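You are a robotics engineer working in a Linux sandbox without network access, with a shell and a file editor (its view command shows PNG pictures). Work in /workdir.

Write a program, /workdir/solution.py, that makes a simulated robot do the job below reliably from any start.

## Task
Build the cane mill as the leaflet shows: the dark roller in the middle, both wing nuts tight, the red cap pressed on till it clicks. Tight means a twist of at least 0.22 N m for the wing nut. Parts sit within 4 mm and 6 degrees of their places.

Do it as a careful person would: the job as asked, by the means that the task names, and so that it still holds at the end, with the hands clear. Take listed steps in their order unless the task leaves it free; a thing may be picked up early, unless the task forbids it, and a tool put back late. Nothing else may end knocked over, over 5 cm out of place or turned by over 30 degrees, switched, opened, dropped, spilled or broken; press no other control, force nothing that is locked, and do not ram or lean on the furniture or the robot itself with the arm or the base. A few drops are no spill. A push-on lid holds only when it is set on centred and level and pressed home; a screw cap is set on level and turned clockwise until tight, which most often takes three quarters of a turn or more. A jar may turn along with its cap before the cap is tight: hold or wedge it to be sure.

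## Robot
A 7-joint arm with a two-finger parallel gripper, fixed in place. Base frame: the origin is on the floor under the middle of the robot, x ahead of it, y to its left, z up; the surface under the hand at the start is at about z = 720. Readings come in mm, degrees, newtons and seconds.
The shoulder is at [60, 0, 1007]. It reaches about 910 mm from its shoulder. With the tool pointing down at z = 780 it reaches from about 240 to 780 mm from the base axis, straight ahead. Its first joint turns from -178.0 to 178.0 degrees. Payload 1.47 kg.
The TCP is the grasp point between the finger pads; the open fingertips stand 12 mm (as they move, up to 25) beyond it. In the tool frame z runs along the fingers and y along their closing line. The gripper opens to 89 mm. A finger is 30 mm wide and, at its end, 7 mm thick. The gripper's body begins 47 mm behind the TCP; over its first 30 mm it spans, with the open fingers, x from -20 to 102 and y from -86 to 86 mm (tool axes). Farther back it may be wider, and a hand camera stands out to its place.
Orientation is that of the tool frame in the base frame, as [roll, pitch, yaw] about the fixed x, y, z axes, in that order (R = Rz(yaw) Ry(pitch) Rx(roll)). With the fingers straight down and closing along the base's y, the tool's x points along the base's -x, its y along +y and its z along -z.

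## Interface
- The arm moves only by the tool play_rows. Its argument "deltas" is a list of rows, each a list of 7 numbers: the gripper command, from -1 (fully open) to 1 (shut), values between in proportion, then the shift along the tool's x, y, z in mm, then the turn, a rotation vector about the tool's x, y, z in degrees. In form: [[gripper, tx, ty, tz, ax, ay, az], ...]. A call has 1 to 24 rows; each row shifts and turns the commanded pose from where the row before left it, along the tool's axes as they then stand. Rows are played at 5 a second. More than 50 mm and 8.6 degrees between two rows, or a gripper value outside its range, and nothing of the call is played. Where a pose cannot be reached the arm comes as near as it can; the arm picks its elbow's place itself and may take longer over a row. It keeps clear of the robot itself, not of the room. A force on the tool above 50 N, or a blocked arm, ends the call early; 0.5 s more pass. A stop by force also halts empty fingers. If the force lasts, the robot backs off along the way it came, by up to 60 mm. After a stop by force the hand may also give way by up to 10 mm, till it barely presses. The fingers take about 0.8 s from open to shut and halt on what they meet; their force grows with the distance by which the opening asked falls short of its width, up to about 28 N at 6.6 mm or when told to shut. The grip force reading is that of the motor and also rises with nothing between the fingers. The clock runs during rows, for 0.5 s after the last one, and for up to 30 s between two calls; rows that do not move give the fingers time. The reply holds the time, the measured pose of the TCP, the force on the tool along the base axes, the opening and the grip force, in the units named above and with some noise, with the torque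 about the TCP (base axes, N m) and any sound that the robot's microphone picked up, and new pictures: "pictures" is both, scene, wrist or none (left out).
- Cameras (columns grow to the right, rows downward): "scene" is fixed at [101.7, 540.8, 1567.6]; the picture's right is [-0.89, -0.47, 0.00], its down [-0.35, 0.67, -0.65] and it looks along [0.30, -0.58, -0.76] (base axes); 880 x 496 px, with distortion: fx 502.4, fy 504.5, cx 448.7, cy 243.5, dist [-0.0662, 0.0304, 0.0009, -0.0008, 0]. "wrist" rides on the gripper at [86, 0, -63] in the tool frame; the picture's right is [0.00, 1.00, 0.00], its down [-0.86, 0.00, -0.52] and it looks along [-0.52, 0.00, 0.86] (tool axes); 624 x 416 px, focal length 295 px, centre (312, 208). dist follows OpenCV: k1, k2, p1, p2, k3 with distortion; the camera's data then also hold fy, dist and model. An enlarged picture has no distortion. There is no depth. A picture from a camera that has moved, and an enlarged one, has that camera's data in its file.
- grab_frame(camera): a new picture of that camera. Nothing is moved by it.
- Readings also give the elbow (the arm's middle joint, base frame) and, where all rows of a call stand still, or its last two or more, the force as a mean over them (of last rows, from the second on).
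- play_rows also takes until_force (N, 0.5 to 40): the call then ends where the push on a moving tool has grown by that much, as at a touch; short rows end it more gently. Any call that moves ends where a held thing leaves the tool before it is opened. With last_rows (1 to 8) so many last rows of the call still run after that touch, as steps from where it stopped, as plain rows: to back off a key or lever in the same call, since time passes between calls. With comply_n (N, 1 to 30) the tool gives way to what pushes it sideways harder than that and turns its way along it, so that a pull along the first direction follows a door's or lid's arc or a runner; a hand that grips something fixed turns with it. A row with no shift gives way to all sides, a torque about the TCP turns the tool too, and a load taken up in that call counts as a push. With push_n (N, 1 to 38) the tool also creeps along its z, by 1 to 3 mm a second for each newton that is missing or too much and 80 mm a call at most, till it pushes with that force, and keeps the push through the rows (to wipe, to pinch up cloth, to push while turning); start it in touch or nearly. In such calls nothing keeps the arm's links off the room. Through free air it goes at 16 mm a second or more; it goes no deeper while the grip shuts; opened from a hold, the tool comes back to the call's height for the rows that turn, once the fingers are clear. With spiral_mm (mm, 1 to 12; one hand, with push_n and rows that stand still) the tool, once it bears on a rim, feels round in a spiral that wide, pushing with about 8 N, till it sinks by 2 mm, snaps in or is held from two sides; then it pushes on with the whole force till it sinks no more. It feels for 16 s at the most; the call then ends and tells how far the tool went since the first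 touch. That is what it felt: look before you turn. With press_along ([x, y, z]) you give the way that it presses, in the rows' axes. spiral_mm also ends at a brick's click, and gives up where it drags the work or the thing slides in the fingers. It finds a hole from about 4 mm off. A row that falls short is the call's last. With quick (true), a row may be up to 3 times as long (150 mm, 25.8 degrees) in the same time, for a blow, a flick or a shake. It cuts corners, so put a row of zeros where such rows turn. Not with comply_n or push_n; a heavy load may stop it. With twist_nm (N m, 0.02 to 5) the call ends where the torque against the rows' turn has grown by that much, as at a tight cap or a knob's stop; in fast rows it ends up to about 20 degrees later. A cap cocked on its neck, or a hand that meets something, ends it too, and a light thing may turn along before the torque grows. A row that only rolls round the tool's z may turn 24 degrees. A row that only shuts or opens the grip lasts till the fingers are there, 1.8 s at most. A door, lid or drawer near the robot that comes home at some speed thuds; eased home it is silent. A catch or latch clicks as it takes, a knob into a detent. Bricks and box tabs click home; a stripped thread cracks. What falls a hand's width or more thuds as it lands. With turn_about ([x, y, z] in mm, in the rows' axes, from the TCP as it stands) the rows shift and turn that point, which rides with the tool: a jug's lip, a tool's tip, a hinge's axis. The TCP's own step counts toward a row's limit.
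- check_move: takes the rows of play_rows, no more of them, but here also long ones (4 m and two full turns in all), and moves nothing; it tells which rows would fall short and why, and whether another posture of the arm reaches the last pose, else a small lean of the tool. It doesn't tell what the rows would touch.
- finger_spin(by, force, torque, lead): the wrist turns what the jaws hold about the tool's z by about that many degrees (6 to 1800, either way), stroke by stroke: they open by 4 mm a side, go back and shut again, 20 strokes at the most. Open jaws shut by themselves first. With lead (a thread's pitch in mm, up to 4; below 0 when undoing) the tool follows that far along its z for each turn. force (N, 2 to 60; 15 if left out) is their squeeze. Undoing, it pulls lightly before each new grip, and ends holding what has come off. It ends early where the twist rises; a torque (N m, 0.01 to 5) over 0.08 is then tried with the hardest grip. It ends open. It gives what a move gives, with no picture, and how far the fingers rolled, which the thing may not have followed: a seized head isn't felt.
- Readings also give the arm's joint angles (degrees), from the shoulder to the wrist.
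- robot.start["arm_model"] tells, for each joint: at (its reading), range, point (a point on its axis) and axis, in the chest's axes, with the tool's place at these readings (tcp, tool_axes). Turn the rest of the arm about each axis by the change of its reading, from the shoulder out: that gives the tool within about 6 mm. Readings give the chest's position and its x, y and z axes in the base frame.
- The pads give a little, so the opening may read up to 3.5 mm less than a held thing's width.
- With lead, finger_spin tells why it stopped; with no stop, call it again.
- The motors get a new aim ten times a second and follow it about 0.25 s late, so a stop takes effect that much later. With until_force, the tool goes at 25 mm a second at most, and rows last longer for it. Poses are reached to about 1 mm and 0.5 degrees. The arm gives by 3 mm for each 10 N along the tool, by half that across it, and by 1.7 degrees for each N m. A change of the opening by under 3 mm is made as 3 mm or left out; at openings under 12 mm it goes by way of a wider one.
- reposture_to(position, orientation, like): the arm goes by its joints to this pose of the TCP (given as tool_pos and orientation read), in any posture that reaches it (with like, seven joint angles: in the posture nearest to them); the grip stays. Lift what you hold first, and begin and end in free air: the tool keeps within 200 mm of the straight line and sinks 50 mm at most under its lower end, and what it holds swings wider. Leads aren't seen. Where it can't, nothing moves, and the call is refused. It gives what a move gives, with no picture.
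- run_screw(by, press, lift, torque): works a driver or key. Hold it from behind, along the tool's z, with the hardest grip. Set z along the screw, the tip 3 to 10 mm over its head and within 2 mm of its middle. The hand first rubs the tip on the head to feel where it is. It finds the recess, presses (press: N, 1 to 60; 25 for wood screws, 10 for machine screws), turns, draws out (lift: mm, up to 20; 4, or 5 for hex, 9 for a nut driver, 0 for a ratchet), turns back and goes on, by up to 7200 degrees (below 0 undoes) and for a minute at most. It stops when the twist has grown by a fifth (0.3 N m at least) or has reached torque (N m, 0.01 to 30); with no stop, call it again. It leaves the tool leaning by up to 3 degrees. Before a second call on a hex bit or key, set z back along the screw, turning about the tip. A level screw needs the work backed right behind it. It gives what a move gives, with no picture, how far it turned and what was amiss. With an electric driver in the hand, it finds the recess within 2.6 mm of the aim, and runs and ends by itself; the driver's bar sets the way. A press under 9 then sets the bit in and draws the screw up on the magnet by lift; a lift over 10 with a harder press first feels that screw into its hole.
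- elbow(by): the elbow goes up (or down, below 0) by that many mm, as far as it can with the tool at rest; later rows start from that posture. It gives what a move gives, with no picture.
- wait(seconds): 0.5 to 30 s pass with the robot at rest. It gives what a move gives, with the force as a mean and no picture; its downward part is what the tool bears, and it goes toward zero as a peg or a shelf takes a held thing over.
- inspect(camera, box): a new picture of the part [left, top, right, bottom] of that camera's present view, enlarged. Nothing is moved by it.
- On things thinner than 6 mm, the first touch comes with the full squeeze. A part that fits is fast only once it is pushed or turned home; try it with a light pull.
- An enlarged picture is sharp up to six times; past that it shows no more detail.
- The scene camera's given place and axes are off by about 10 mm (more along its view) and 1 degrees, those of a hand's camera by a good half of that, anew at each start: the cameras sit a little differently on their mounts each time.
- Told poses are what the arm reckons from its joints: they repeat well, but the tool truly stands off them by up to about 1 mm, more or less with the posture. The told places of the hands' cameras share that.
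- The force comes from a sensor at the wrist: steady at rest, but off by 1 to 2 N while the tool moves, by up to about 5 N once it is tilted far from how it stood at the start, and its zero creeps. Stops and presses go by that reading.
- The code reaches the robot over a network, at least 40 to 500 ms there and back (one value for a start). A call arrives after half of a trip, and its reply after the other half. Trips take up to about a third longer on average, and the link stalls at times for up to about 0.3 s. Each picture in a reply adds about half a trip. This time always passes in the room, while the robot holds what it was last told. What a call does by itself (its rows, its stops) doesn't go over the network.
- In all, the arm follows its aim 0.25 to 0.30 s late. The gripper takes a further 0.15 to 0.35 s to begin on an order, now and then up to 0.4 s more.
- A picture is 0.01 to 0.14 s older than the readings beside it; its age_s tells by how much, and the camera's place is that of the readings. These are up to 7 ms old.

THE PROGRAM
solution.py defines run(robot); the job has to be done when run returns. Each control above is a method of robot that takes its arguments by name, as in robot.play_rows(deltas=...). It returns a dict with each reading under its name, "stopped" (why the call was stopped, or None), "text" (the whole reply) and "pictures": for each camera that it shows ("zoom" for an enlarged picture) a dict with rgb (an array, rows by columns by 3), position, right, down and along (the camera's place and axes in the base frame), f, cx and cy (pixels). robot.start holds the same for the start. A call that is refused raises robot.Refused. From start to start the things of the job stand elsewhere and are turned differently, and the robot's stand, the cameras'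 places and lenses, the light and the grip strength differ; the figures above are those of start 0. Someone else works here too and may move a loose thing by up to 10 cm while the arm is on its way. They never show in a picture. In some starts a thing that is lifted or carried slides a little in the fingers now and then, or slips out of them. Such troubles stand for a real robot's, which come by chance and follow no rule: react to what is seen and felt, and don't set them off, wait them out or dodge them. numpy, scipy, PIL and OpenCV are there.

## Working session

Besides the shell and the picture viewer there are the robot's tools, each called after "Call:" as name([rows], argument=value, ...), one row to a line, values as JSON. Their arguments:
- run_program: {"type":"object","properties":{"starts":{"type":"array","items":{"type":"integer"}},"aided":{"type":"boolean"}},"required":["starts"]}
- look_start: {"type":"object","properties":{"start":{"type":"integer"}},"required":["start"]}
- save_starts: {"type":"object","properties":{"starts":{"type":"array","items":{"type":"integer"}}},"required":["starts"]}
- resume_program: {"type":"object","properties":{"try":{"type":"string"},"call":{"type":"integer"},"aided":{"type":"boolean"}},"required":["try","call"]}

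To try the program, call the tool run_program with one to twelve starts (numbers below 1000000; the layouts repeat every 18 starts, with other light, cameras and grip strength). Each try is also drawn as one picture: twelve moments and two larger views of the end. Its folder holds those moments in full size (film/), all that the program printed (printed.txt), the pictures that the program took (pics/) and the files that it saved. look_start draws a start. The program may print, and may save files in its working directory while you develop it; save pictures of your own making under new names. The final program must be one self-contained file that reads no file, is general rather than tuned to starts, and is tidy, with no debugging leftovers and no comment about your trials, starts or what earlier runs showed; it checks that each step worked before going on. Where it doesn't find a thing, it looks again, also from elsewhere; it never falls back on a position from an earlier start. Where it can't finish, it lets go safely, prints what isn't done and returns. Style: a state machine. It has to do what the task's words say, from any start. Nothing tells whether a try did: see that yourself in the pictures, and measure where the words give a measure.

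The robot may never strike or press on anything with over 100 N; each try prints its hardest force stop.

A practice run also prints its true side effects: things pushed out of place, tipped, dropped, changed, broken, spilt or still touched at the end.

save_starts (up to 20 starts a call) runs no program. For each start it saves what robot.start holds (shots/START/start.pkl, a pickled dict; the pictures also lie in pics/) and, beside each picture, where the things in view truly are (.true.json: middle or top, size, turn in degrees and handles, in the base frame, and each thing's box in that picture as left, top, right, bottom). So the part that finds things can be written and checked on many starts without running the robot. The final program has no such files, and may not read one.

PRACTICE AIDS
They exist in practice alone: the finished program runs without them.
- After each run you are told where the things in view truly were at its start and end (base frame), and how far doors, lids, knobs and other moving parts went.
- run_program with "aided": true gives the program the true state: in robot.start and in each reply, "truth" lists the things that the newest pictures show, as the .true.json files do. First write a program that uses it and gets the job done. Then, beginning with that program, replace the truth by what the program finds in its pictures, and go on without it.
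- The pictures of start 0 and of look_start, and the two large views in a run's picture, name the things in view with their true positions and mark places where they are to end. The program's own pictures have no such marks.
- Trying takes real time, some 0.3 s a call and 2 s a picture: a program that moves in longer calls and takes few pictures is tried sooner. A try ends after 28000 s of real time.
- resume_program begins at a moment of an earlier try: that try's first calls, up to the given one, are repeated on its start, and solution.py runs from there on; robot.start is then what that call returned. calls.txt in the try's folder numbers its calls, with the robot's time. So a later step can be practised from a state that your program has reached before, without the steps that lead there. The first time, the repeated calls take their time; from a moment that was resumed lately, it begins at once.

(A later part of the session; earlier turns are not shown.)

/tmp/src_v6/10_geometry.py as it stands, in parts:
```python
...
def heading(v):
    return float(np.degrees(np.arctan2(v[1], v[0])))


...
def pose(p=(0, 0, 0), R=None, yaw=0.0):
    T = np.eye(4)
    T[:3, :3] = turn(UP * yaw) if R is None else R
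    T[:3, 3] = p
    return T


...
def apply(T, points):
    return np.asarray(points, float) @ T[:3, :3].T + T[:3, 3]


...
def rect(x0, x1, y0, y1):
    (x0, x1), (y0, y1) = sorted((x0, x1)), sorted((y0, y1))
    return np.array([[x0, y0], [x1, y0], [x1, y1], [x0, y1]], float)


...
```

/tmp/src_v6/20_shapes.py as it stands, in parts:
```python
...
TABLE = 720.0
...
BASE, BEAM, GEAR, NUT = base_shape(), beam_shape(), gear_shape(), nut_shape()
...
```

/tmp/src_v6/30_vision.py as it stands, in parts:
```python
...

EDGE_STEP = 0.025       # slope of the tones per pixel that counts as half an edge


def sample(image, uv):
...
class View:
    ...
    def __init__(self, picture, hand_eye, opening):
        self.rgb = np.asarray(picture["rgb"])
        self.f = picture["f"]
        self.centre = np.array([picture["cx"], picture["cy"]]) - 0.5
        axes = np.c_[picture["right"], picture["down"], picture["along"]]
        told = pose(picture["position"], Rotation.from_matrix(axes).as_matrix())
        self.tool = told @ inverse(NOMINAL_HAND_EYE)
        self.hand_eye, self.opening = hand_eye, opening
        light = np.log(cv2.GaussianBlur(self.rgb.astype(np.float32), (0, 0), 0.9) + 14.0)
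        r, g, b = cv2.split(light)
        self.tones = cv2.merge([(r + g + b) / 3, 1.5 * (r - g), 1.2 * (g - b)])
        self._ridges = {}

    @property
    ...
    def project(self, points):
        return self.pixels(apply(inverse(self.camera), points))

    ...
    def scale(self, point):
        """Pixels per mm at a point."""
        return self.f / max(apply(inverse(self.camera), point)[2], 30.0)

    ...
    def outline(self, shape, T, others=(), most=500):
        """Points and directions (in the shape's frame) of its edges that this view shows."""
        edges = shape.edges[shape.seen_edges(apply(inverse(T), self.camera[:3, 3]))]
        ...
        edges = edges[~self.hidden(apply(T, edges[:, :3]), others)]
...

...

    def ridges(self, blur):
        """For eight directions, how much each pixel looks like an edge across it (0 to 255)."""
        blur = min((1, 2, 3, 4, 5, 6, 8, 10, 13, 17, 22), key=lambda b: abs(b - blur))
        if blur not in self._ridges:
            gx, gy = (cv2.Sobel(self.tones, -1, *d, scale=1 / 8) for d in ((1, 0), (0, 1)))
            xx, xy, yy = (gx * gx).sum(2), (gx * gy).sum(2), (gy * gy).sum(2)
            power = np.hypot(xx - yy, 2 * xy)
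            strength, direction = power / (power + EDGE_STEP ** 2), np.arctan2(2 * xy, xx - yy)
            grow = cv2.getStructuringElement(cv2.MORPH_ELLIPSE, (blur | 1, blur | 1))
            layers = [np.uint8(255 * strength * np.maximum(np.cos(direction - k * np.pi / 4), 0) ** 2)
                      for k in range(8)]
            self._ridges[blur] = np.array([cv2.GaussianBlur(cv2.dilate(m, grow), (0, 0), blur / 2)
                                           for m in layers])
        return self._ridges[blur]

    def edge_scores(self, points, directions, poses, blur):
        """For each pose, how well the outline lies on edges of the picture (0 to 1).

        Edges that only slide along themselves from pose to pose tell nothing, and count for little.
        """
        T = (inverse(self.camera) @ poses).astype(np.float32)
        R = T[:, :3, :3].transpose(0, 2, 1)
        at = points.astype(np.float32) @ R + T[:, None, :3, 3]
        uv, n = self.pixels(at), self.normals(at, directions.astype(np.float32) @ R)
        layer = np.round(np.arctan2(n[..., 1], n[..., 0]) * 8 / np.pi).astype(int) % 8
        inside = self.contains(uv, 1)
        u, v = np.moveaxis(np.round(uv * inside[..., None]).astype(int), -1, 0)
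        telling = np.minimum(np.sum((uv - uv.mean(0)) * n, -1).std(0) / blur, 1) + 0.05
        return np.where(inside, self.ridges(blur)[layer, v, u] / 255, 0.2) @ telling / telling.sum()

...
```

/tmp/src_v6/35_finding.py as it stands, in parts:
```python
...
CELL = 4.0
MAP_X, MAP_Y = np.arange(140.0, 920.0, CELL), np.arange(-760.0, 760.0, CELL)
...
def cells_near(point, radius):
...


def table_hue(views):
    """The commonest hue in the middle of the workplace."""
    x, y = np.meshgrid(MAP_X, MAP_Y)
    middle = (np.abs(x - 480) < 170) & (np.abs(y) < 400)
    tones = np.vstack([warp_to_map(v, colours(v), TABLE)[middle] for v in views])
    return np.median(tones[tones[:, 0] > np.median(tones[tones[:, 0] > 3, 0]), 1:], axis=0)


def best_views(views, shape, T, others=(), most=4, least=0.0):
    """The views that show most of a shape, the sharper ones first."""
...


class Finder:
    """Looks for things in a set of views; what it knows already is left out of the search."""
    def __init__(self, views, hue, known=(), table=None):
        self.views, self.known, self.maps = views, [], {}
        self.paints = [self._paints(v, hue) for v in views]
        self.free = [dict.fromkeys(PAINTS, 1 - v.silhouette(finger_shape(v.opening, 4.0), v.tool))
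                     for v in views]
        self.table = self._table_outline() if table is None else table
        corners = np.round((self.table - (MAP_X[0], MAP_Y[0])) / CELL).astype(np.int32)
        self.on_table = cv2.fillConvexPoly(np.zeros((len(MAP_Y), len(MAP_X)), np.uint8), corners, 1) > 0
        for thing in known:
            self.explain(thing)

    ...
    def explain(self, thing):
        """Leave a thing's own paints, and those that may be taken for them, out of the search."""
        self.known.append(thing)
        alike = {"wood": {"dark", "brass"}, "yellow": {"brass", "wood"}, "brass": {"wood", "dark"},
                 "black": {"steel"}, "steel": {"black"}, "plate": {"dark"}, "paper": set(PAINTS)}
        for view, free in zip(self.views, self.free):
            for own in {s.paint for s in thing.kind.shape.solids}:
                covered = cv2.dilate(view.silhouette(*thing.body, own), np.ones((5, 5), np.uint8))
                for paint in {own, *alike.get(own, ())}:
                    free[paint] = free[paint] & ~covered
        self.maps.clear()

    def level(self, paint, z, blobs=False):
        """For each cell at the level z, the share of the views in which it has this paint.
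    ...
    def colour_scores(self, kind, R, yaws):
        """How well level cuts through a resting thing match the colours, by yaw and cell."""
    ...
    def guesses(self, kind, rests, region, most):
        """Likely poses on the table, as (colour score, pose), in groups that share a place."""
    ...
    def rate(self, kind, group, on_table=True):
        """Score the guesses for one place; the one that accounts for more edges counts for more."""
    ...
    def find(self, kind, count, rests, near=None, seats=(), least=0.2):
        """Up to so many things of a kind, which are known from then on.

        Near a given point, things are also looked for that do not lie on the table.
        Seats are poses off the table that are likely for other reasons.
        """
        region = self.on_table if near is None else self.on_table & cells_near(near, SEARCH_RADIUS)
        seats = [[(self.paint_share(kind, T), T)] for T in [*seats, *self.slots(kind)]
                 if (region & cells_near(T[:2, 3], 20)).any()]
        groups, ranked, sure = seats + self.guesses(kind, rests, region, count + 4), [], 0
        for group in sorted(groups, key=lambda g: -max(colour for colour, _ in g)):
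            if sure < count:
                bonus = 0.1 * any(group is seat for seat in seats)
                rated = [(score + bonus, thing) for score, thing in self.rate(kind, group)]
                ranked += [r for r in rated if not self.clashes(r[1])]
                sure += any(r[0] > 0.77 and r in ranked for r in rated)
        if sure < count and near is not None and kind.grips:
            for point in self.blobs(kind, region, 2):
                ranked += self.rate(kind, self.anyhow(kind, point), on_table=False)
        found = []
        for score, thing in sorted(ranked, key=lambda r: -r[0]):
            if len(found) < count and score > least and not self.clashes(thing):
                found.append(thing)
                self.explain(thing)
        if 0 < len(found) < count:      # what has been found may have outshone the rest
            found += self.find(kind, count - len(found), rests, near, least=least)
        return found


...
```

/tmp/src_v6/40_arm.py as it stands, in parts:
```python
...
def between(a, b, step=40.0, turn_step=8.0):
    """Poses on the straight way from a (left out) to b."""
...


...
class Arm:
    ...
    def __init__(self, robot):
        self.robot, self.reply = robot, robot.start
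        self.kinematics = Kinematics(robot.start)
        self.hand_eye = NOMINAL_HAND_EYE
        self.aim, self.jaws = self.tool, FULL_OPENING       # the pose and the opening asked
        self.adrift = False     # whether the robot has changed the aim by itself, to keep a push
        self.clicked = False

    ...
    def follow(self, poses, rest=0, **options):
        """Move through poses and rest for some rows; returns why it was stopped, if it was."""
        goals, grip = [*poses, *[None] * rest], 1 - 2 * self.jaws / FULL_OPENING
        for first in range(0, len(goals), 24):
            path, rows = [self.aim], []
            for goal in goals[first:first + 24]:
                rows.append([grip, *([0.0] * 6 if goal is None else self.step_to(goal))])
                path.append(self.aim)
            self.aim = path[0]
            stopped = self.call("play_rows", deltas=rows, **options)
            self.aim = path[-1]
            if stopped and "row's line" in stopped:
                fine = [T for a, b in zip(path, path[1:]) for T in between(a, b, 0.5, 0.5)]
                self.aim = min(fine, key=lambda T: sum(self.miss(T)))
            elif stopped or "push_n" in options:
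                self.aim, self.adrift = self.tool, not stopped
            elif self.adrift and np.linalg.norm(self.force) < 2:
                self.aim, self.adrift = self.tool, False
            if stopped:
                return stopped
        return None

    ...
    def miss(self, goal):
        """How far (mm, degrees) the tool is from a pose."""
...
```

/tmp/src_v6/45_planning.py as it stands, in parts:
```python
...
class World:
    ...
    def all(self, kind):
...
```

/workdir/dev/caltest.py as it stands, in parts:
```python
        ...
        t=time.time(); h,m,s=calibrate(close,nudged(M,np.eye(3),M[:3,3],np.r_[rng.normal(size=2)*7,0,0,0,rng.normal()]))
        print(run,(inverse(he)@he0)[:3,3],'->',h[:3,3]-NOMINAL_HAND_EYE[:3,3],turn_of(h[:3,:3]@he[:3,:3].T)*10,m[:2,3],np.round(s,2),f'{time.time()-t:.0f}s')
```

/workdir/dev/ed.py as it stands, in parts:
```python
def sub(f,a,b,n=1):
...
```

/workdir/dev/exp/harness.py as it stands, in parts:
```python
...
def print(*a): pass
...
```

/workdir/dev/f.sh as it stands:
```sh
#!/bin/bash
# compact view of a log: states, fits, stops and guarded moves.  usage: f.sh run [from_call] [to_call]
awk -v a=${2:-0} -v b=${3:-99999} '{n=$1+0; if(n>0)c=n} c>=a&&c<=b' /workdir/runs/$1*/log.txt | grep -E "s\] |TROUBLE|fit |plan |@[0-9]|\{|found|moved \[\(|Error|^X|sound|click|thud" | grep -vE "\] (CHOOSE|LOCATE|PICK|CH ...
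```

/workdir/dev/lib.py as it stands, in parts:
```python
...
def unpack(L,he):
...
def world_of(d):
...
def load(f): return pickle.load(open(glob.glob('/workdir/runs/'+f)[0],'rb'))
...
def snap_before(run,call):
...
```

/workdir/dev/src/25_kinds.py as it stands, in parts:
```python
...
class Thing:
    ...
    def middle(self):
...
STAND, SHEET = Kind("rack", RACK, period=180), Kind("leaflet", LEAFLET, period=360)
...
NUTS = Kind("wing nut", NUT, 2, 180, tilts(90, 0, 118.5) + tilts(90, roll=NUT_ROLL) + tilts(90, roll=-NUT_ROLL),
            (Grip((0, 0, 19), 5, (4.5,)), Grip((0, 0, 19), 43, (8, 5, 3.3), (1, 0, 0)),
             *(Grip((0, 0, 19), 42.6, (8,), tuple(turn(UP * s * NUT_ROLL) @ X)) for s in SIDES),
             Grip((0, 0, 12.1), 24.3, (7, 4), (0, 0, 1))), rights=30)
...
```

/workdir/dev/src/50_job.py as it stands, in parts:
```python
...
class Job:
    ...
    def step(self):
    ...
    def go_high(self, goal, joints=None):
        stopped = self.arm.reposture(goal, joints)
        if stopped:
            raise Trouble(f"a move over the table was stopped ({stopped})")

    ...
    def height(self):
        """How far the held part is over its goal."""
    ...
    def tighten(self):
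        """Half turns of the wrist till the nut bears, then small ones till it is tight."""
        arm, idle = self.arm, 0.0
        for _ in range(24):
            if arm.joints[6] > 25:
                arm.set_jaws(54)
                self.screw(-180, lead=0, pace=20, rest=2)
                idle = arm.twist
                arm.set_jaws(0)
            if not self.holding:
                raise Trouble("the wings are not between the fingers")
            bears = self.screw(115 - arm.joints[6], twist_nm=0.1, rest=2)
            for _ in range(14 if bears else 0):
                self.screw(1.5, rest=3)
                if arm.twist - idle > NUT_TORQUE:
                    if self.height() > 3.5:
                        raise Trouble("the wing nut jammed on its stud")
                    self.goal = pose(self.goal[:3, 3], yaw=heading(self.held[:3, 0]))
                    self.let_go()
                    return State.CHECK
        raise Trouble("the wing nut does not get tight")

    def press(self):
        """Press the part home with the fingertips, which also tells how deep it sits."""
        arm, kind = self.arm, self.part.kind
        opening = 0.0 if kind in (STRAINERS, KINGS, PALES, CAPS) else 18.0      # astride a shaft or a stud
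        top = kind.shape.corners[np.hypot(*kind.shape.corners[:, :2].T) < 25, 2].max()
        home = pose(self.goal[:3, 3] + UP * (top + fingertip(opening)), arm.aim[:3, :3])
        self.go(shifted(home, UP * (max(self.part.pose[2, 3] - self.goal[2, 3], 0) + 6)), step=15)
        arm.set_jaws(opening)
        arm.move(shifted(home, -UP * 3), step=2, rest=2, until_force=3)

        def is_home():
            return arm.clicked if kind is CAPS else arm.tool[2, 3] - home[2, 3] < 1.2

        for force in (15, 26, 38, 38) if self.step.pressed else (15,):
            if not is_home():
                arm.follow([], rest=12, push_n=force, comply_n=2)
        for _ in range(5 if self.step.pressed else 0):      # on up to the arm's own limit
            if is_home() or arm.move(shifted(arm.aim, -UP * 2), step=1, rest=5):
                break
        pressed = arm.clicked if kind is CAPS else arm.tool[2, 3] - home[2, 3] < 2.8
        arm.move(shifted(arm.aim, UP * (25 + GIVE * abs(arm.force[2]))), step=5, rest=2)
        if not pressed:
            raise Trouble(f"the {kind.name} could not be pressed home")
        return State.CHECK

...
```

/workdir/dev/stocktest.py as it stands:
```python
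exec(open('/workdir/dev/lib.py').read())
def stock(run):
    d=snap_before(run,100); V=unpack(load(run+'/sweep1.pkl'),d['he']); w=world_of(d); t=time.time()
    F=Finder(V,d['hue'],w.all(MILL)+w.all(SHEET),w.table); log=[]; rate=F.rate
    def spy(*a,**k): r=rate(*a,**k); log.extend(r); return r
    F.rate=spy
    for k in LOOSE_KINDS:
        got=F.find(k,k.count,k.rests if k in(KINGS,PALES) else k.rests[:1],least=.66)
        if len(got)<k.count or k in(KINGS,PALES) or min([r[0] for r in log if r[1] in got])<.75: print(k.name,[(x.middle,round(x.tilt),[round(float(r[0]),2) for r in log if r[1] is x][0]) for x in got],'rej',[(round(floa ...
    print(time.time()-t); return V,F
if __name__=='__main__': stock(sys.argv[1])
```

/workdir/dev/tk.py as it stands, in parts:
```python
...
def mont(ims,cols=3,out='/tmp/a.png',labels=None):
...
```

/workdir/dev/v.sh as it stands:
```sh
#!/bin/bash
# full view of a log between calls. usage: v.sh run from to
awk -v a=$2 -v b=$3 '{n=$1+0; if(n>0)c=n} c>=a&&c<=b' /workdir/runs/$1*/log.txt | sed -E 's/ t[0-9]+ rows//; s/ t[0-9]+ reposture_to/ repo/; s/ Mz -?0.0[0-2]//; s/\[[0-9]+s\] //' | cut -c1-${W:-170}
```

```bash
cd /workdir/dev; export W=200; ./v.sh 028_start62 408 426; echo; ./f.sh 028_start66 850 975 | grep -v "twist_nm: 0.1} -> .* e\["| cut -c1-170
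```

```text
  408 fit bush s 0.87 d(tool) [-0.8 -0.1 -0.1] rot [0.1 -0.2 -0.2]
  409 fit x s 0.96 d(tool) [0.6 0.1 0.1] rot [-0. 0. 15.1]
  410 1r z13 -> part [0.2 51.1 170.7] yaw -149.7 tilt 0.3 e[-0.2 -0.1 -0.2] F [-0.7 0. -0.4] w 31.10 
  411 9r z23 {uf: 6} -> part [0.6 51.4 147.7] yaw -149.7 tilt 0.3 e[0.2 0.2 0.2] F [-0.6 -0. -0.3] w 31.10 
  412 2r z0 -> part [0.6 51.4 147.8] yaw -149.7 tilt 0.3 e[0.8 0.4 0.3] F [-0.6 0. -0.3] w 31.10 
  413 11r z20 {uf: 6} -> part [0.1 51. 127.6] yaw -149.7 tilt 0.3 e[0.3 0. 0.1] F [-0.6 -0.5 -0.7] w 31.10 
  414 3r z0 -> at [480.1 120.7 878.7] e[0.4 0. 0.2] F [-0.6 -0.7 -0.1] w 38.50 
414 PRESS left upper bush
  415 2r z-23 -> at [479.6 120.5 901.7] e[-0. -0.2 -0.] F [-0.5 -0.5 0.2] w 38.50 
  416 3r z0 -> at [479.8 120.5 901.9] e[0.2 -0.2 0.2] F [-0.4 -0.5 0.3] w 18.50 
  417 12r z19 {uf: 3} -> at [479.9 120.4 894.2] F [-0.4 -0.4 0.4] w 18.50 @6: touch
  418 12r z0 {push_n: 15, comply_n: 2} -> at [480.7 120.8 890.6] F [-2.8 -1.3 13.] w 18.50 
  419 12r z0 {push_n: 26, comply_n: 2} -> at [479.9 120.3 885.] F [-4.5 -1.8 20.9] w 18.50 stops so far: 1, the hardest at 57 N | @6: the force on the tool passed its limit at 57 N (the readings are f
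  420 8r z-26 -> at [479.7 120.3 910.1] e[-0.2 -0. -0.6] F [-0.7 -0.3 0.4] w 18.50 stops so far: 1, the hardest at 57 N
420 CHECK left upper bush
  421 6r z-87 -> at [479.7 120.7 997.3] e[-0.2 0.4 -0.] F [-0.4 -0.7 0.3] w 18.50 stops so far: 1, the hardest at 57 N
  423 4r z0 -> at [449.9 172. 996.7] e[-0.1 -0.3 -0.5] F [-0.5 -0.3 0.4] w 18.50 stops so far: 1, the hardest at 57 N
  424 fit bush s 0.91 d(tool) [0.6 0. -0.5] rot [-0.3 -1.2 0.3]
424 CHOOSE right upper bush
  plan bush [601.5 556.2 731.5]@0 build=False g0 hc0.0 c2.5 lean 20/20 spin 0/-36 to [336.3 376.1 750.1]
424 LOCATE right upper bush
  425 3r z0 -> at [449.9 172. 996.8] e[-0.1 -0.3 -0.4] F [-0.3 -0.4 0.5] w 88.50 stops so far: 1, the hardest at 57 N
  426 repo -> at [438.4 493.8 993.4] F [-0.5 -0.3 0.3] Mz -0.05 w 88.50 stops so far: 1, the hardest at 57 N

  found [wing nut [433.5 302.7 732.1]@0 s0.82] missing [] leads []
  plan wing nut [433.5 302.7 732.1]@0 build=True g0 hc0.0 c0.2 lean 0/0 spin 73/6 to [580.4 -85.9 890.4]
  859 fit wing_nut s 0.68 d(tool) [0.4 -0. -0.4]
  859 fit wing_nut s 0.74 d(tool) [-0.1 1. -0.7]
  859 fit wing_nut s 0.72 d(tool) [-2.4 -2.6 3.4]
  859 fit wing_nut s 0.44 d(tool) [-1.3 -0.8 1.7]
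  859 fit wing_nut s 0.83 d(tool) [0.1 -0.1 0.]
864 [4367s] SEAT right wing nut
  867 fit wing_nut s 0.71 d(tool) [0.6 -0.5 -1.2]
867 [4381s] THREAD right wing nut
  870 13r z22 {uf: 4} -> part [-0.5 -106.1 140.2] yaw -34.9 tilt 0.1 F [-1.1 -0.5 -3.8] Mz -0.01 w 5.30 @5: touch
  872 24r z1 {twist_nm: 0.12} -> part [-0.8 -105.8 139.6] yaw 134.8 tilt 0.3 e[-0.6 0.3 2.1] F [-2.6 0. 0.9] Mz 0.03 w 5.30 
  873 12r z0 {twist_nm: 0.12} -> part [-0.5 -105.8 139.3] yaw 55.2 tilt 0.2 e[-0.4 0.1 2.] F [-2.8 0.3 0.6] Mz 0.03 w 5.30 
875 [4425s] TIGHTEN right wing nut
  919 17r z1 {twist_nm: 0.1} -> part [-0.2 -106.3 135.1] yaw 139.5 tilt 0.1 F [-0.8 -0.3 1.5] Mz -0.18 w 5.30 @10: the torque grew by the amount asked
922 TROUBLE in tighten: the wing nut jammed on its stud
922 [4724s] RECOVER right wing nut
924 [4734s] SEARCH right wing nut
  found [wing nut [580. -85.5 863.4]@0 s0.86] missing [] leads []
  plan wing nut [580. -85.5 863.4]@0 build=True g0 hc0.0 c0.3 lean 0/0 spin 34/6 to [580.4 -85.9 890.4]
  940 fit wing_nut s 0.90 d(tool) [0.5 -0.1 0.2]
  940 fit wing_nut s 0.88 d(tool) [0.1 -0. -0.]
944 [4786s] TIGHTEN right wing nut
  948 24r z1 {twist_nm: 0.1} -> part [-0.1 -106.5 131.2] yaw -44.4 tilt 0.1 F [0.9 -0.1 0.3] Mz -0.31 w 5.30 @2: the torque grew by the amount asked
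  955 fit wing_nut s 0.90 d(tool) [0.4 -0. -2.]
  plan gear [691.3 -237.4 731.]@0 build=True g0 hc0.0 c0.0 lean 0/0 spin -6/17 to [580.5 20.1 898.4]
  962 fit gear s 0.86 d(tool) [-0.3 0.2 -0.3]
  962 fit gear s 0.87 d(tool) [-0.1 0.1 0.]
967 [4865s] SEAT middle gear
  970 fit gear s 0.80 d(tool) [0.6 -0.4 -1.]
  971 fit x s 0.81 d(tool) [0.9 -0.7 -0.1]
  973 14r z40 {uf: 6} -> part [0.6 -0.6 155.7] yaw 90.2 tilt 0.2 e[-0.3 -1.1 0.2] F [-2.6 0.1 -0.8] Mz 0.02 w 26.90 
  975 9r z20 {uf: 6} -> part [0. 0.4 141.3] yaw 90.2 tilt 0.1 F [0.2 -0.5 -2.] Mz 0.00 w 26.90 @8: touch
```

```bash
cd /workdir/runs; for r in 026* 027* 028_start62 028_start66; do awk -v r=$r '/\] PRESS/{name=$4" "$5" "$6; line=""; on=1; next} /\] (CHECK|RECOVER)/{if(on&&line~/n: (26|38)/)print r,name,line; on=0} on&&/push_n|uf: 3|rows 7r/{match($0,/\{[a-z_]*: [0-9]*/); o=substr($0,RSTART+1,RLENGTH-1); match($0,/ [0-9.]*\] (e\[[^]]*\] )?F \[[^]]*\]/); s=substr($0,RSTART,RLENGTH); n=split(s,a,/[] ]+/); line=line" | "o" z"a[2]" F"a[n-1]; if($0~/snap/)line=line" SNAP"; if($0~/limit/)line=line" LIMIT"}' $r/log.txt; done | sed 's/push_n/n/g' | cut -c1-200; grep -h "limit at" */stops.txt | cut -c1-90
```

```text
026_start20 middle lower bush  | uf: 3 z809.7 F-0.1 | n: 15 z800. F10.9 | n: 26 z798.2 F24.2
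026_start20 left lower bush  | uf: 3 z810.6 F1. | n: 15 z806.2 F12.8 | n: 26 z799.4 F22.8
026_start21 middle lower bush  | uf: 3 z809.9 F0.7 | n: 15 z805.9 F12.8 | n: 26 z801.2 F23.3 | n: 38 z798.1 F35.9
026_start21 left lower bush  | uf: 3 z810.2 F0.7 | n: 15 z806.7 F13. | n: 26 z804.1 F23.9 | n: 38 z794.5 F34.2
026_start21 middle upper bush  | uf: 3 z897.2 F-0.4 | n: 15 z893.1 F12.6 | n: 26 z888.3 F23.5 | n: 38 z882.7 F35.8
026_start21 left upper bush  | uf: 3 z897.3 F-0.2 | n: 15 z893.2 F12.8 | n: 26 z890.8 F24.1 | n: 38 z885.1 F35.1
026_start21 red cap   | uf: 3 z939.8 F0.3 | n: 15 z939.5 F13.6 | n: 26 z938.7 F24.7 | n: 38 z938.2 F36.5 SNAP | n: 38 z938.2 F37.8
026_start21 red cap   | uf: 3 z940.8 F0.6 | n: 15 z939.3 F13.5 | n: 26 z939.1 F24.6 | n: 38 z938.8 F36.6 | n: 38 z938.8 F38.
026_start21 red cap   | uf: 3 z941.1 F0.9 | n: 15 z939.9 F13. | n: 26 z939.7 F24.7 | n: 38 z939. F36.7 | n: 38 z939. F37.9
026_start22 middle lower bush  | uf: 3 z809.2 F0.9 | n: 15 z805.2 F13. | n: 26 z797.7 F22.7
026_start22 right lower bush  | uf: 3 z809.7 F0.6 | n: 15 z805.9 F13.1 | n: 26 z802.2 F23.8 | n: 38 z797.5 F35.5
026_start22 left upper bush  | uf: 3 z896.2 F-0.2 | n: 15 z893.1 F13. | n: 26 z890.3 F24. | n: 38 z884.4 F35.
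026_start22 right upper bush  | uf: 3 z895. F-0.1 | n: 15 z891. F12.9 | n: 26 z884.5 F22.9
026_start22 red cap   | uf: 3 z939.1 F0.2 | n: 15 z938.9 F13.8 | n: 26 z937.9 F24.8 SNAP | n: 38 z937.9 F36.5 | n: 38 z937.8 F38.1
026_start22 red cap   | uf: 3 z939.2 F1.3 | n: 15 z939. F13.3 | n: 26 z937.8 F24.4 SNAP | n: 38 z937.7 F36.6 | n: 38 z937.7 F37.7
026_start22 red cap   | uf: 3 z939.1 F0.9 | n: 15 z938.6 F13.7 | n: 26 z937.3 F24.5 SNAP | n: 38 z937.4 F36.7 | n: 38 z937.5 F37.8
026_start33 left lower bush  | uf: 3 z809.2 F0.8 | n: 15 z805.2 F12.7 | n: 26 z800.5 F23.9 | n: 38 z797.2 F36.
026_start33 right lower bush  | uf: 3 z809.5 F0.9 | n: 15 z800.2 F11.3 | n: 26 z797.2 F23.8
026_start33 left upper bush  | uf: 3 z896.4 F1.8 | n: 15 z896. F13.6 | n: 26 z889.8 F23.3 | n: 38 z884.3 F35.4
026_start33 right upper bush  | uf: 3 z892.4 F2.4 | n: 15 z892. F13.5 | n: 26 z889.6 F24.2 | n: 38 z884.1 F35.4
026_start33 red cap   | uf: 3 z938.9 F3.2 | n: 15 z938.6 F13.9 | n: 26 z937.5 F24.4 SNAP | n: 38 z937.3 F36.6 | n: 38 z937.3 F37.8
026_start33 red cap   | uf: 3 z938.9 F3. | n: 15 z938.6 F13.9 | n: 26 z937.5 F24.4 SNAP | n: 38 z937.5 F36.5 | n: 38 z937.5 F37.9
026_start33 red cap   | uf: 3 z939.1 F3.1 | n: 15 z938.7 F14. | n: 26 z937.4 F24.4 SNAP | n: 38 z937.4 F36.6 | n: 38 z937.4 F37.7
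026_start33 red cap   | uf: 3 z938.9 F3.4 | n: 15 z938.7 F13.8 | n: 26 z937.5 F24.6 SNAP | n: 38 z937.4 F36.4 | n: 38 z937.4 F38.1
026_start34 middle lower bush  | uf: 3 z809.8 F0.7 | n: 15 z806.2 F13.1 | n: 26 z799. F22.7
026_start34 left lower bush  | uf: 3 z809.9 F0.4 | n: 15 z803.9 F12.6 | n: 26 z797.6 F23.2
026_start34 right lower bush  | uf: 3 z809.4 F0.4 | n: 15 z805.7 F12.8 | n: 26 z797.7 F23.2
027_start38 middle lower bush  | uf: 3 z809.8 F0.2 | n: 15 z805.6 F12.5 | n: 26 z803.6 F24.4 | n: 38 z797.6 F34.6
027_start38 left lower bush  | uf: 3 z808.5 F-0.1 | n: 15 z801.6 F11.8 | n: 26 z797.9 F23.4
027_start38 right lower bush  | uf: 3 z809.8 F0.5 | n: 15 z809.4 F13.6 | n: 26 z803.2 F22.8 | n: 38 z797.5 F35.1
027_start38 middle upper bush  | uf: 3 z894. F-0.5 | n: 15 z888.2 F11.9 | n: 26 z884.7 F23.9
027_start38 left upper bush  | uf: 3 z896.4 F0.3 | n: 15 z892. F12.2 | n: 26 z884.9 F22.7
027_start38 right upper bush  | uf: 3 z896.6 F-0.6 | n: 15 z890.3 F12. | n: 26 z884.7 F23.1
027_start38 red cap   | uf: 3 z939.5 F-0.4 | n: 15 z939. F13.4 | n: 26 z937.9 F24.3 SNAP
027_start45 middle lower bush  | uf: 3 z809.8 F-0.2 | n: 15 z806. F13.2 | n: 26 z801. F23.2 | n: 38 z797.9 F36.
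027_start45 left lower bush  | uf: 3 z807.4 F0.5 | n: 15 z801.2 F12.2 | n: 26 z797.9 F23.8
027_start45 right lower bush  | uf: 3 z809.7 F0.8 | n: 15 z806.4 F12.9 | n: 26 z803.6 F24. | n: 38 z797.9 F35.1
027_start45 middle upper bush  | uf: 3 z897.2 F0.8 | n: 15 z894.6 F13.3 | n: 26 z890.9 F23.7 | n: 38 z885. F35.
027_start45 left upper bush  | uf: 3 z895.9 F0.9 | n: 15 z892.4 F12.4 | n: 26 z885.1 F22.6
027_start45 right upper bush  | uf: 3 z896.2 F0.4 | n: 15 z890.9 F12.6 | n: 26 z885.1 F23.
027_start45 red cap   | uf: 3 z939.4 F1.1 | n: 15 z939. F13.5 | n: 26 z938.1 F24.4 SNAP
027_start47 middle lower bush  | uf: 3 z809.7 F0. | n: 15 z800.2 F11. | n: 26 z797.9 F23.8
027_start47 left lower bush  | uf: 3 z810. F0.7 | n: 15 z805.1 F12.1 | n: 26 z798.1 F22.5
027_start47 right lower bush  | uf: 3 z810. F0.5 | n: 15 z803.6 F11.8 | n: 26 z798.1 F23.2
027_start47 middle upper bush  | uf: 3 z897.2 F0.6 | n: 15 z893.4 F12.4 | n: 26 z891. F24. | n: 38 z885.1 F34.8
027_start47 left upper bush  | uf: 3 z897. F0.5 | n: 15 z889.8 F11.4 | n: 26 z885.2 F23.1
027_start47 right upper bush  | uf: 3 z896.9 F0.6 | n: 15 z892.2 F12.1 | n: 26 z885.3 F22.6
027_start47 red cap   | uf: 3 z939.8 F-0.2 | n: 15 z939.3 F13.3 | n: 26 z938.3 F24.2 SNAP
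027_start51 left lower bush  | uf: 3 z809.1 F0.6 | n: 15 z802.8 F12.4 | n: 26 z797.2 F23.8
027_start51 right lower bush  | uf: 3 z809. F0.1 | n: 15 z805.3 F12.8 | n: 26 z797.6 F22.7
027_start51 left upper bush  | uf: 3 z895.8 F0. | n: 15 z892. F13.1 | n: 26 z884.5 F22.6
027_start51 right upper bush  | uf: 3 z896. F0.1 | n: 15 z890. F12.1 | n: 26 z884.4 F23.2
027_start51 red cap   | uf: 3 z939. F0.6 | n: 15 z938.6 F13.9 | n: 26 z937.5 F24.6 SNAP
027_start52 middle lower bush  | uf: 3 z810.4 F0.6 | n: 15 z806.3 F12.9 | n: 26 z798.4 F22.6
027_start52 left lower bush  | uf: 3 z809.8 F0.6 | n: 15 z803.7 F12. | n: 26 z796.2 F23.
027_start52 right lower bush  | uf: 3 z807.7 F0.4 | n: 15 z801.7 F12.1 | n: 26 z798.3 F23.9
027_start52 middle upper bush  | uf: 3 z894.7 F1. | n: 15 z888.5 F12.4 | n: 26 z885. F23.4
027_start52 left upper bush  | uf: 3 z897.1 F0.7 | n: 15 z891.2 F12.2 | n: 26 z885.3 F22.9
027_start52 right upper bush  | uf: 3 z896.7 F0.8 | n: 15 z893.1 F12.7 | n: 26 z885.3 F22.8
027_start52 red cap   | uf: 3 z939.9 F1.5 | n: 15 z939.6 F13.3 | n: 26 z938.4 F24.4 SNAP
027_start53 middle lower bush  | uf: 3 z810.5 F0.6 | n: 15 z804. F12. | n: 26 z798.2 F23.1
027_start53 left lower bush  | uf: 3 z810.5 F0.5 | n: 15 z809.9 F13.9 | n: 26 z803.6 F22.9 | n: 38 z798.3 F35.3
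027_start53 right lower bush  | uf: 3 z810.5 F1. | n: 15 z804.1 F12.2 | n: 26 z798.3 F23.1
027_start53 middle upper bush  | uf: 3 z897.4 F0.9 | n: 15 z893.9 F12.8 | n: 26 z891.3 F23.7 | n: 38 z885.2 F35.2
027_start53 right upper bush  | uf: 3 z896.8 F1.2 | n: 15 z892.9 F12.6 | n: 26 z888.3 F23.6 | n: 38 z885.3 F35.5
027_start53 red cap   | uf: 3 z939.9 F1.1 | n: 15 z939.6 F13.6 | n: 26 z938.7 F24.1 SNAP
028_start62 middle lower bush  | uf: 3 z810.3 F0.8 | n: 15 z806. F13. | n: 26 z803.2 F23.8 | n: 38 z796.6 F35.7
028_start62 left lower bush  | uf: 3 z809.4 F0.4 | n: 15 z805.2 F12.8 | n: 26 z797.9 F22.8
028_start62 right lower bush  | uf: 3 z809.6 F0.4 | n: 15 z803.9 F12.6 | n: 26 z797.6 F23.7
028_start62 middle upper bush  | uf: 3 z896.6 F0.2 | n: 15 z892.8 F12.8 | n: 26 z884.9 F22.5
028_start62 left upper bush  | uf: 3 z894.2 F0.4 | n: 15 z890.6 F13. | n: 26 z885. F20.9 LIMIT
028_start62 right upper bush  | uf: 3 z896.7 F0.8 | n: 15 z893.3 F13.1 | n: 26 z890.5 F24. | n: 38 z885.1 F35.2
028_start66 left lower bush  | uf: 3 z809.3 F1.1 | n: 15 z803.4 F12.1 | n: 26 z797.9 F22.9
028_start66 right lower bush  | uf: 3 z809.8 F0.7 | n: 15 z805.8 F12.5 | n: 26 z801.7 F23.4 | n: 38 z797.9 F35.5
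028_start66 middle upper bush  | uf: 3 z895.9 F0. | n: 15 z889.2 F12. | n: 26 z885. F23.4
028_start66 left upper bush  | uf: 3 z896.2 F0.1 | n: 15 z892.6 F12.8 | n: 26 z884.9 F22.7
028_start66 right upper bush  | uf: 3 z896.3 F0.2 | n: 15 z892.6 F12.8 | n: 26 z887.1 F23.1 | n: 38 z884.5 F35.9
419 stopped in row 6: the force on the tool passed its limit at 57 N (the readings are fro
```

```bash
cd /workdir/dev; W=130 ./v.sh 028_start66 868 923 | sed 's/tilt [0-9.]* //; s/twist_nm/tw/' | grep -v " 3r z0"
```

```text
  868 14r z0 -> part [0.3 -106.2 164.4] yaw -34.7 e[0.2 -0.2 0.4] F [0.2 -0.3 -0.1] w 4.80 
  869 1r z14 -> part [-0.3 -105.7 149.7] yaw -34.9 e[-0.3 0.2 0.] F [0.5 0. -0.5] w 4.80 
  870 13r z22 {uf: 4} -> part [-0.5 -106.1 140.2] yaw -34.9 F [-1.1 -0.5 -3.8] w 5.30 @5: touch
  871 3r z2 -> part [0.4 -105.7 142.3] yaw -34.9 e[0.5 0.2 4.1] F [-1.6 -0.1 2.6] w 4.80 
  872 24r z1 {tw: 0.12} -> part [-0.8 -105.8 139.6] yaw 134.8 e[-0.6 0.3 2.1] F [-2.6 0. 0.9] Mz 0.03 w 5.30 
  873 12r z0 {tw: 0.12} -> part [-0.5 -105.8 139.3] yaw 55.2 e[-0.4 0.1 2.] F [-2.8 0.3 0.6] Mz 0.03 w 5.30 
  874 7r z-6 -> part [-0.5 -105.8 139.3] yaw 55.2 e[-0.4 0.1 -3.5] F [1.7 0.4 -13.] w 4.80 
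  875 3r z4 -> part [-0.5 -105.7 139.3] yaw 55.2 e[-0.4 0.1 -0.] F [-3. 2.1 -8.] w 4.80 
875 TIGHTEN right wing nut
  877 11r z0 -> part [0.3 -105.6 141.4] yaw -124.6 e[0.3 0.4 2.1] F [0.2 -0.4 0.] w 54.50 
  879 17r z1 {tw: 0.1} -> part [-0.9 -106.7 140.9] yaw 56.0 e[-0.8 -0.7 2.2] F [-2.3 -1.2 0.6] Mz 0.03 w 5.30 
  881 11r z0 -> part [0.1 -106.2 140.5] yaw -123.8 e[-0.1 -0.2 1.8] F [0.3 -0.4 0.2] w 53.50 
  883 17r z1 {tw: 0.1} -> part [-0.8 -106.4 139.8] yaw 56.0 e[-0.7 -0.4 1.7] F [-2.6 -1.2 0.7] Mz 0.03 w 5.30 
  885 11r z0 -> part [0.3 -106.1 140.2] yaw -124.0 e[0.1 -0.1 2.1] F [-0. -0.4 0.1] w 54.50 
  887 17r z1 {tw: 0.1} -> part [-1. -106.5 139.6] yaw 56.4 e[-0.9 -0.4 2.1] F [-2.6 -1.1 0.3] Mz 0.05 w 5.30 
  889 11r z0 -> part [-0.2 -105.5 139.6] yaw -123.6 e[-0.4 0.4 2.1] F [0. -0.2 0.1] w 53.50 
  891 18r z1 {tw: 0.1} -> part [-1. -106.5 139.] yaw 56.2 e[-0.9 -0.3 2.1] F [-2.6 -0.8 0.5] Mz 0.03 w 5.30 
  893 11r z0 -> part [0.1 -105.5 139.] yaw -123.5 e[0.1 0.4 2.1] F [0.2 -0.4 -0.1] w 54.50 
  895 18r z1 {tw: 0.1} -> part [-1. -106.4 138.4] yaw 55.8 e[-0.9 -0.2 2.1] F [-2.5 -0.4 0.6] w 5.30 
  897 11r z0 -> part [0.2 -105.6 138.5] yaw -124.0 e[0.1 0.4 2.2] F [0.2 -0.3 0.1] w 54.00 
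  899 17r z1 {tw: 0.1} -> part [-1.1 -106.8 137.8] yaw 56.2 e[-1. -0.7 2.1] F [-2.5 -0.7 0.5] w 5.30 
  901 11r z0 -> part [0.1 -106.3 137.9] yaw -123.6 e[0.1 -0.4 2.2] F [-0.1 0. 0.] w 53.50 
  903 18r z1 {tw: 0.1} -> part [-0.9 -106.1 137.1] yaw 56.2 e[-0.7 0. 2.] F [-4.4 0.8 1.1] w 4.80 
  905 11r z0 -> part [-0.3 -105.7 137.2] yaw -123.5 e[-0.3 0.1 2.1] F [0. -0.4 0.1] w 54.00 
  907 18r z1 {tw: 0.1} -> part [-0.8 -106.2 137.] yaw 55.7 e[-0.6 -0.1 2.5] F [-3.8 -0.5 1.2] Mz 0.03 w 5.30 
  909 11r z0 -> part [-0. -105.6 136.7] yaw -123.9 e[-0. 0.4 2.2] F [-0. -0.5 0.] w 54.00 
  911 17r z1 {tw: 0.1} -> part [-0.9 -106.4 136.] yaw 56.3 e[-0.8 -0.3 2.1] F [-2.3 -0.6 0.8] Mz 0.03 w 5.30 
  913 11r z0 -> part [-0. -105.5 135.8] yaw -123.4 e[0.1 0.4 1.9] F [-0.1 -0.3 0.] w 54.00 
  915 18r z1 {tw: 0.1} -> part [-0.9 -106.3 135.2] yaw 55.9 e[-0.9 -0.1 1.9] F [-2.2 -1.2 1.] Mz 0.03 w 5.30 
  917 11r z0 -> part [-0.4 -105.4 135.4] yaw -123.7 e[-0.3 0.3 2.1] F [-0. -0.1 -0.1] w 54.50 
  919 17r z1 {tw: 0.1} -> part [-0.2 -106.3 135.1] yaw 139.5 F [-0.8 -0.3 1.5] Mz -0.18 w 5.30 @10: the torque grew
  920 4r z0 -> part [-0.2 -106.3 135.1] yaw 139.0 e[0. 0. 0.] F [0.1 -0.8 0.5] Mz 0.14 w 5.30 
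  921 4r z0 -> part [-0.2 -106.3 135.1] yaw 137.4 e[0. 0. 0.] F [0.2 -0.6 0.6] Mz 0.22 w 5.30 
  922 4r z0 -> part [-0.2 -106.3 135.1] yaw 136.2 e[0. 0. 0.] F [-0.1 -0.6 0.5] Mz 0.34 w 5.30 
922 TROUBLE in tighten: the wing nut jammed on its stud
922 RECOVER right wing nut
```

```bash
cd /workdir/dev; python - <<'E'
from ed import *
sub('40_arm.py','''        self.adrift = False     # whether the robot has changed the aim by itself, to keep a push
''','')
between('40_arm.py','''            elif stopped or "push_n" in options:''','''            if stopped:
                return stopped''','''            elif stopped or "push_n" in options:
                self.aim = self.tool
            elif np.linalg.norm(self.force) < 2 and self.miss(self.aim)[0] > 1.6:
                self.aim = self.tool        # the robot had given way by itself
''')
sub('50_job.py','if self.height() > 3.5:','if self.height() > 5.5:')
sub('50_job.py','''        for force in (15, 26, 38, 38) if self.step.pressed else (15,):
            if not is_home():
                arm.follow([], rest=12, push_n=force, comply_n=2)''','''        for force in (12, 19, 25, 31, 35, 38, 38) if self.step.pressed else (15,):
            if not is_home():
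                arm.follow([], rest=10, push_n=force, comply_n=2)''')
E
cat > /tmp/t2.py <<'E'
exec(open('/workdir/dev/lib.py').read())
run='028_start66'; d=snap_before(run,200); V=unpack(load(run+'/sweep1.pkl'),d['he']); w=world_of(d)
d2=snap_before(run,760); t=[t for t in world_of(d2).all(NUTS) if not t.built_in][0]; print(t.middle,w.all(SHEET)[0].pose[:3,3],heading(w.all(SHEET)[0].pose[:3,0]))
F=Finder(V,d['hue'],[t for t in w.things if not t.built_in]+[],w.table)
m=cells_near(t.middle,10)
print(F.colour_scores(NUTS,NUTS.rests[0],np.arange(0,360,20)).max(0)[m].max(),[float(F.level('steel',TABLE+z)[m].mean().round(2)) for z in (3,10,20)])
for g in F.guesses(NUTS,NUTS.rests[:1],F.on_table,5): print([(round(c,2),apply(T,NUT.middle)) for c,T in g][:3],[(round(float(s),2),t.middle) for s,t in sorted(F.rate(NUTS,g),key=lambda r:-r[0])[:2]])
ims=[]
for v in best_views(V,*t.body,[x.body for x in w.things],most=4):
    u=v.project(t.middle[None])[0]; r=80*v.scale(t.middle); M=np.array([[120/r,0,120-u[0]*120/r],[0,120/r,120-u[1]*120/r]]); i=V.index(v)
    ims+=[cv2.warpAffine(v.rgb,M,(240,240)),cv2.warpAffine(np.dstack([F.paints[i]['steel'],F.paints[i]['steel']*F.free[i]['steel'],F.paints[i]['table']]),M,(240,240))]
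tk.mont(ims,4)
E
python /tmp/t2.py | sed 's/array//g'
```

```text
[667.8  50.3 729.3] [758.   33.7 720. ] -1.0363746598579304
0.44493642220130336 [0.47999998927116394, 0.6000000238418579, 0.699999988079071]
[(0.55, ([ 824. , -168. ,  729.3]))] [(0.25, ([ 813.9, -164.8,  729.3]))]
[(0.55, ([856. , 232. , 729.3]))] [(0.34, ([849.3, 221.3, 729.3]))]
[(0.52, ([ 840. , -580. ,  729.3]))] [(0.25, ([ 831.5, -576.3,  729.3]))]
[(0.52, ([ 796. , -580. ,  729.3]))] [(0.25, ([ 806.7, -576.1,  729.3]))]
[(0.45, ([ 916. , -168. ,  729.3]))] [(0.28, ([ 920.8, -165.6,  729.3]))]
```

View /tmp/a.png

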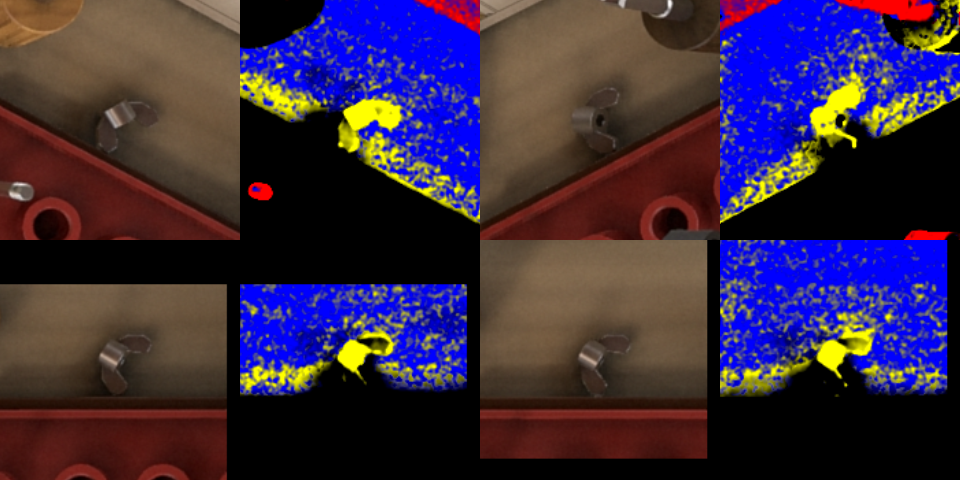

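```bash
cd /workdir/dev; python - <<'E'
from ed import *
between('35_finding.py','''        corners = np.round((self.table''','''        for thing in known:''','''        self.on_table = ndimage.binary_erosion(cells_in(self.table), iterations=4)
''')
sub('35_finding.py','''def table_hue(''','''def cells_in(outline):
    corners = np.round((outline[:, :2] - (MAP_X[0], MAP_Y[0])) / CELL).astype(np.int32)
    return cv2.fillConvexPoly(np.zeros((len(MAP_Y), len(MAP_X)), np.uint8), corners, 1) > 0


def table_hue(''')
sub('35_finding.py','''        self.known.append(thing)
''','''        self.known.append(thing)
        if thing.kind is SHEET:
            self.on_table &= ~cells_in(apply(thing.pose, np.c_[rect(20, 400, -235, 235), np.zeros(4)]))
''')
sub('35_finding.py','count + 4), [], 0','count + 9), [], 0')
# ridge cache shared by all views
sub('30_vision.py','''        self._ridges = {}
''','')
between('30_vision.py','''    def ridges(self, blur):''','''    def edge_scores(''','''    @functools.lru_cache(maxsize=24)
    def ridges(self, blur):
        """For eight directions, how much each pixel looks like an edge across it (0 to 255)."""
        gx, gy = (cv2.Sobel(self.tones, -1, *d, scale=1 / 8) for d in ((1, 0), (0, 1)))
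        xx, xy, yy = (gx * gx).sum(2), (gx * gy).sum(2), (gy * gy).sum(2)
        power = np.hypot(xx - yy, 2 * xy)
        strength, direction = power / (power + EDGE_STEP ** 2), np.arctan2(2 * xy, xx - yy)
        grow = cv2.getStructuringElement(cv2.MORPH_ELLIPSE, (blur | 1, blur | 1))
        layers = [np.uint8(255 * strength * np.maximum(np.cos(direction - k * np.pi / 4), 0) ** 2)
                  for k in range(8)]
        return np.array([cv2.GaussianBlur(cv2.dilate(m, grow), (0, 0), blur / 2) for m in layers])

''')
sub('30_vision.py','''        return np.where(inside, self.ridges(blur)[layer, v, u] / 255, 0.2) @ telling / telling.sum()''','''        ridges = self.ridges(min(BLURS, key=lambda b: abs(b - blur)))
        return np.where(inside, ridges[layer, v, u] / 255, 0.2) @ telling / telling.sum()''')
sub('30_vision.py','''counts as half an edge
''','''counts as half an edge
BLURS = (1, 2, 3, 4, 5, 6, 8, 10, 13, 17, 22)
''')
E
cat > searchtest.py <<'E'
exec(open('/workdir/dev/lib.py').read())
def test(f,kind,verb=True):
    d=load(f); s=d['snap']; V=unpack(d['views'],s['he']); w=world_of(s); point=d['near']
    known=[t for i,t in enumerate(w.things) if i not in d['new']]
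    t=time.time(); F=Finder(V,s['hue'],known,w.table); rate=F.rate
    def spy(*a,**k):
        r=rate(*a,**k)
        if r and verb: print('  ',k or '',round(a[1][0][0],2),[(round(float(x[0]),2),x[1].middle,round(x[1].tilt)) for x in sorted(r,key=lambda x:-x[0])[:2]])
        return r
    F.rate=spy
    got=F.find(kind,1,kind.rests,point,least=.58)
    print(f,point,[(x.middle,round(x.tilt)) for x in got],f'{time.time()-t:.0f}s'); return V,F,got
def crops(V,F,p,paint,r=80,n=6):
    ims=[]
    for i,v in list(enumerate(V))[:n]:
        u=v.project(np.array([p],float))[0]; k=120/(r*v.scale(np.array(p))); M=np.array([[k,0,120-u[0]*k],[0,k,120-u[1]*k]])
        ims+=[cv2.warpAffine(v.rgb,M,(240,240)),cv2.warpAffine(np.dstack([F.paints[i][paint],F.paints[i][paint]*F.free[i][paint],F.paints[i]['table']]),M,(240,240))]
    return ims
E
ls ../runs/028_start62/search*; cat > /tmp/t2.py <<'E'
exec(open('/workdir/dev/searchtest.py').read())
fs=sorted(glob.glob('/workdir/runs/028_start62/search*'))
for f in fs:
    n=int(f[-7:-4])
    if 489<n<505 or 581<n<596: V,F,g=test(f[14:],NUTS)
tk.mont(crops(V,F,(289,201,730),'steel'),4)
E
python /tmp/t2.py | sed 's/array//g' & sed -i 's/print(time.time()-t)/import resource; print(time.time()-t,resource.getrusage(0).ru_maxrss>>10)/' stocktest.py; python stocktest.py 028_start66 | sed 's/array//g'; wait
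```

```text
../runs/028_start62/search257.pkl
../runs/028_start62/search507.pkl
../runs/028_start62/search517.pkl
../runs/028_start62/search527.pkl
../runs/028_start62/search598.pkl
../runs/028_start62/search608.pkl
../runs/028_start62/search618.pkl
../runs/028_start62/search765.pkl
../runs/028_start62/search794.pkl
../runs/028_start62/search895.pklTraceback (most recent call last):
Traceback (most recent call last):
  File "/tmp/t2.py", line 6, in <module>
    tk.mont(crops(V,F,(289,201,730),'steel'),4)
                  ^
NameError: name 'V' is not defined
  File "/workdir/dev/stocktest.py", line 11, in <module>
    if __name__=='__main__': stock(sys.argv[1])
                             ~~~~~^^^^^^^^^^^^^
  File "/workdir/dev/stocktest.py", line 3, in stock
    d=snap_before(run,100); V=unpack(load(run+'/sweep1.pkl'),d['he']); w=world_of(d); t=time.time()
  File "<string>", line 24, in snap_before
ValueError: max() iterable argument is empty
```

```bash
cd /workdir/dev; sed -i 's/489<n<505 or 581<n<596/n in(507,598)/' /tmp/t2.py; sed -i 's/d=snap_before(run,100)/d=snap_before(run,min(int(os.path.basename(f)[5:-4]) for f in glob.glob(f"\/workdir\/runs\/{run}\/snap_*")))/' stocktest.py; python /tmp/t2.py | sed 's/array//g' & python stocktest.py 028_start66 | sed 's/array//g'; wait
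```

```text
028_start62/search507.pkl [345.5 382.6 740. ] [] 2s
028_start62/search598.pkl [335.3 386.7 740. ] [] 2s
dark roller [(([683.4, -63.5, 798. ]), 0, 0.9)] rej []
pale roller [(([500.9, 432.5, 786. ]), 0, 0.84), (([694.1, 151.8, 786. ]), 0, 0.83)] rej [(0.32, ([610.6, 246.3, 792.5])), (0.22, ([610.2, 321.4, 792.5]))]
wing nut [(([374.4, 110.8, 729.3]), 90, 0.78)] rej [(0.53, ([679.6,  53.5, 729.3])), (0.53, ([679.6,  53.5, 729.3]))]
57.03474235534668 569
```

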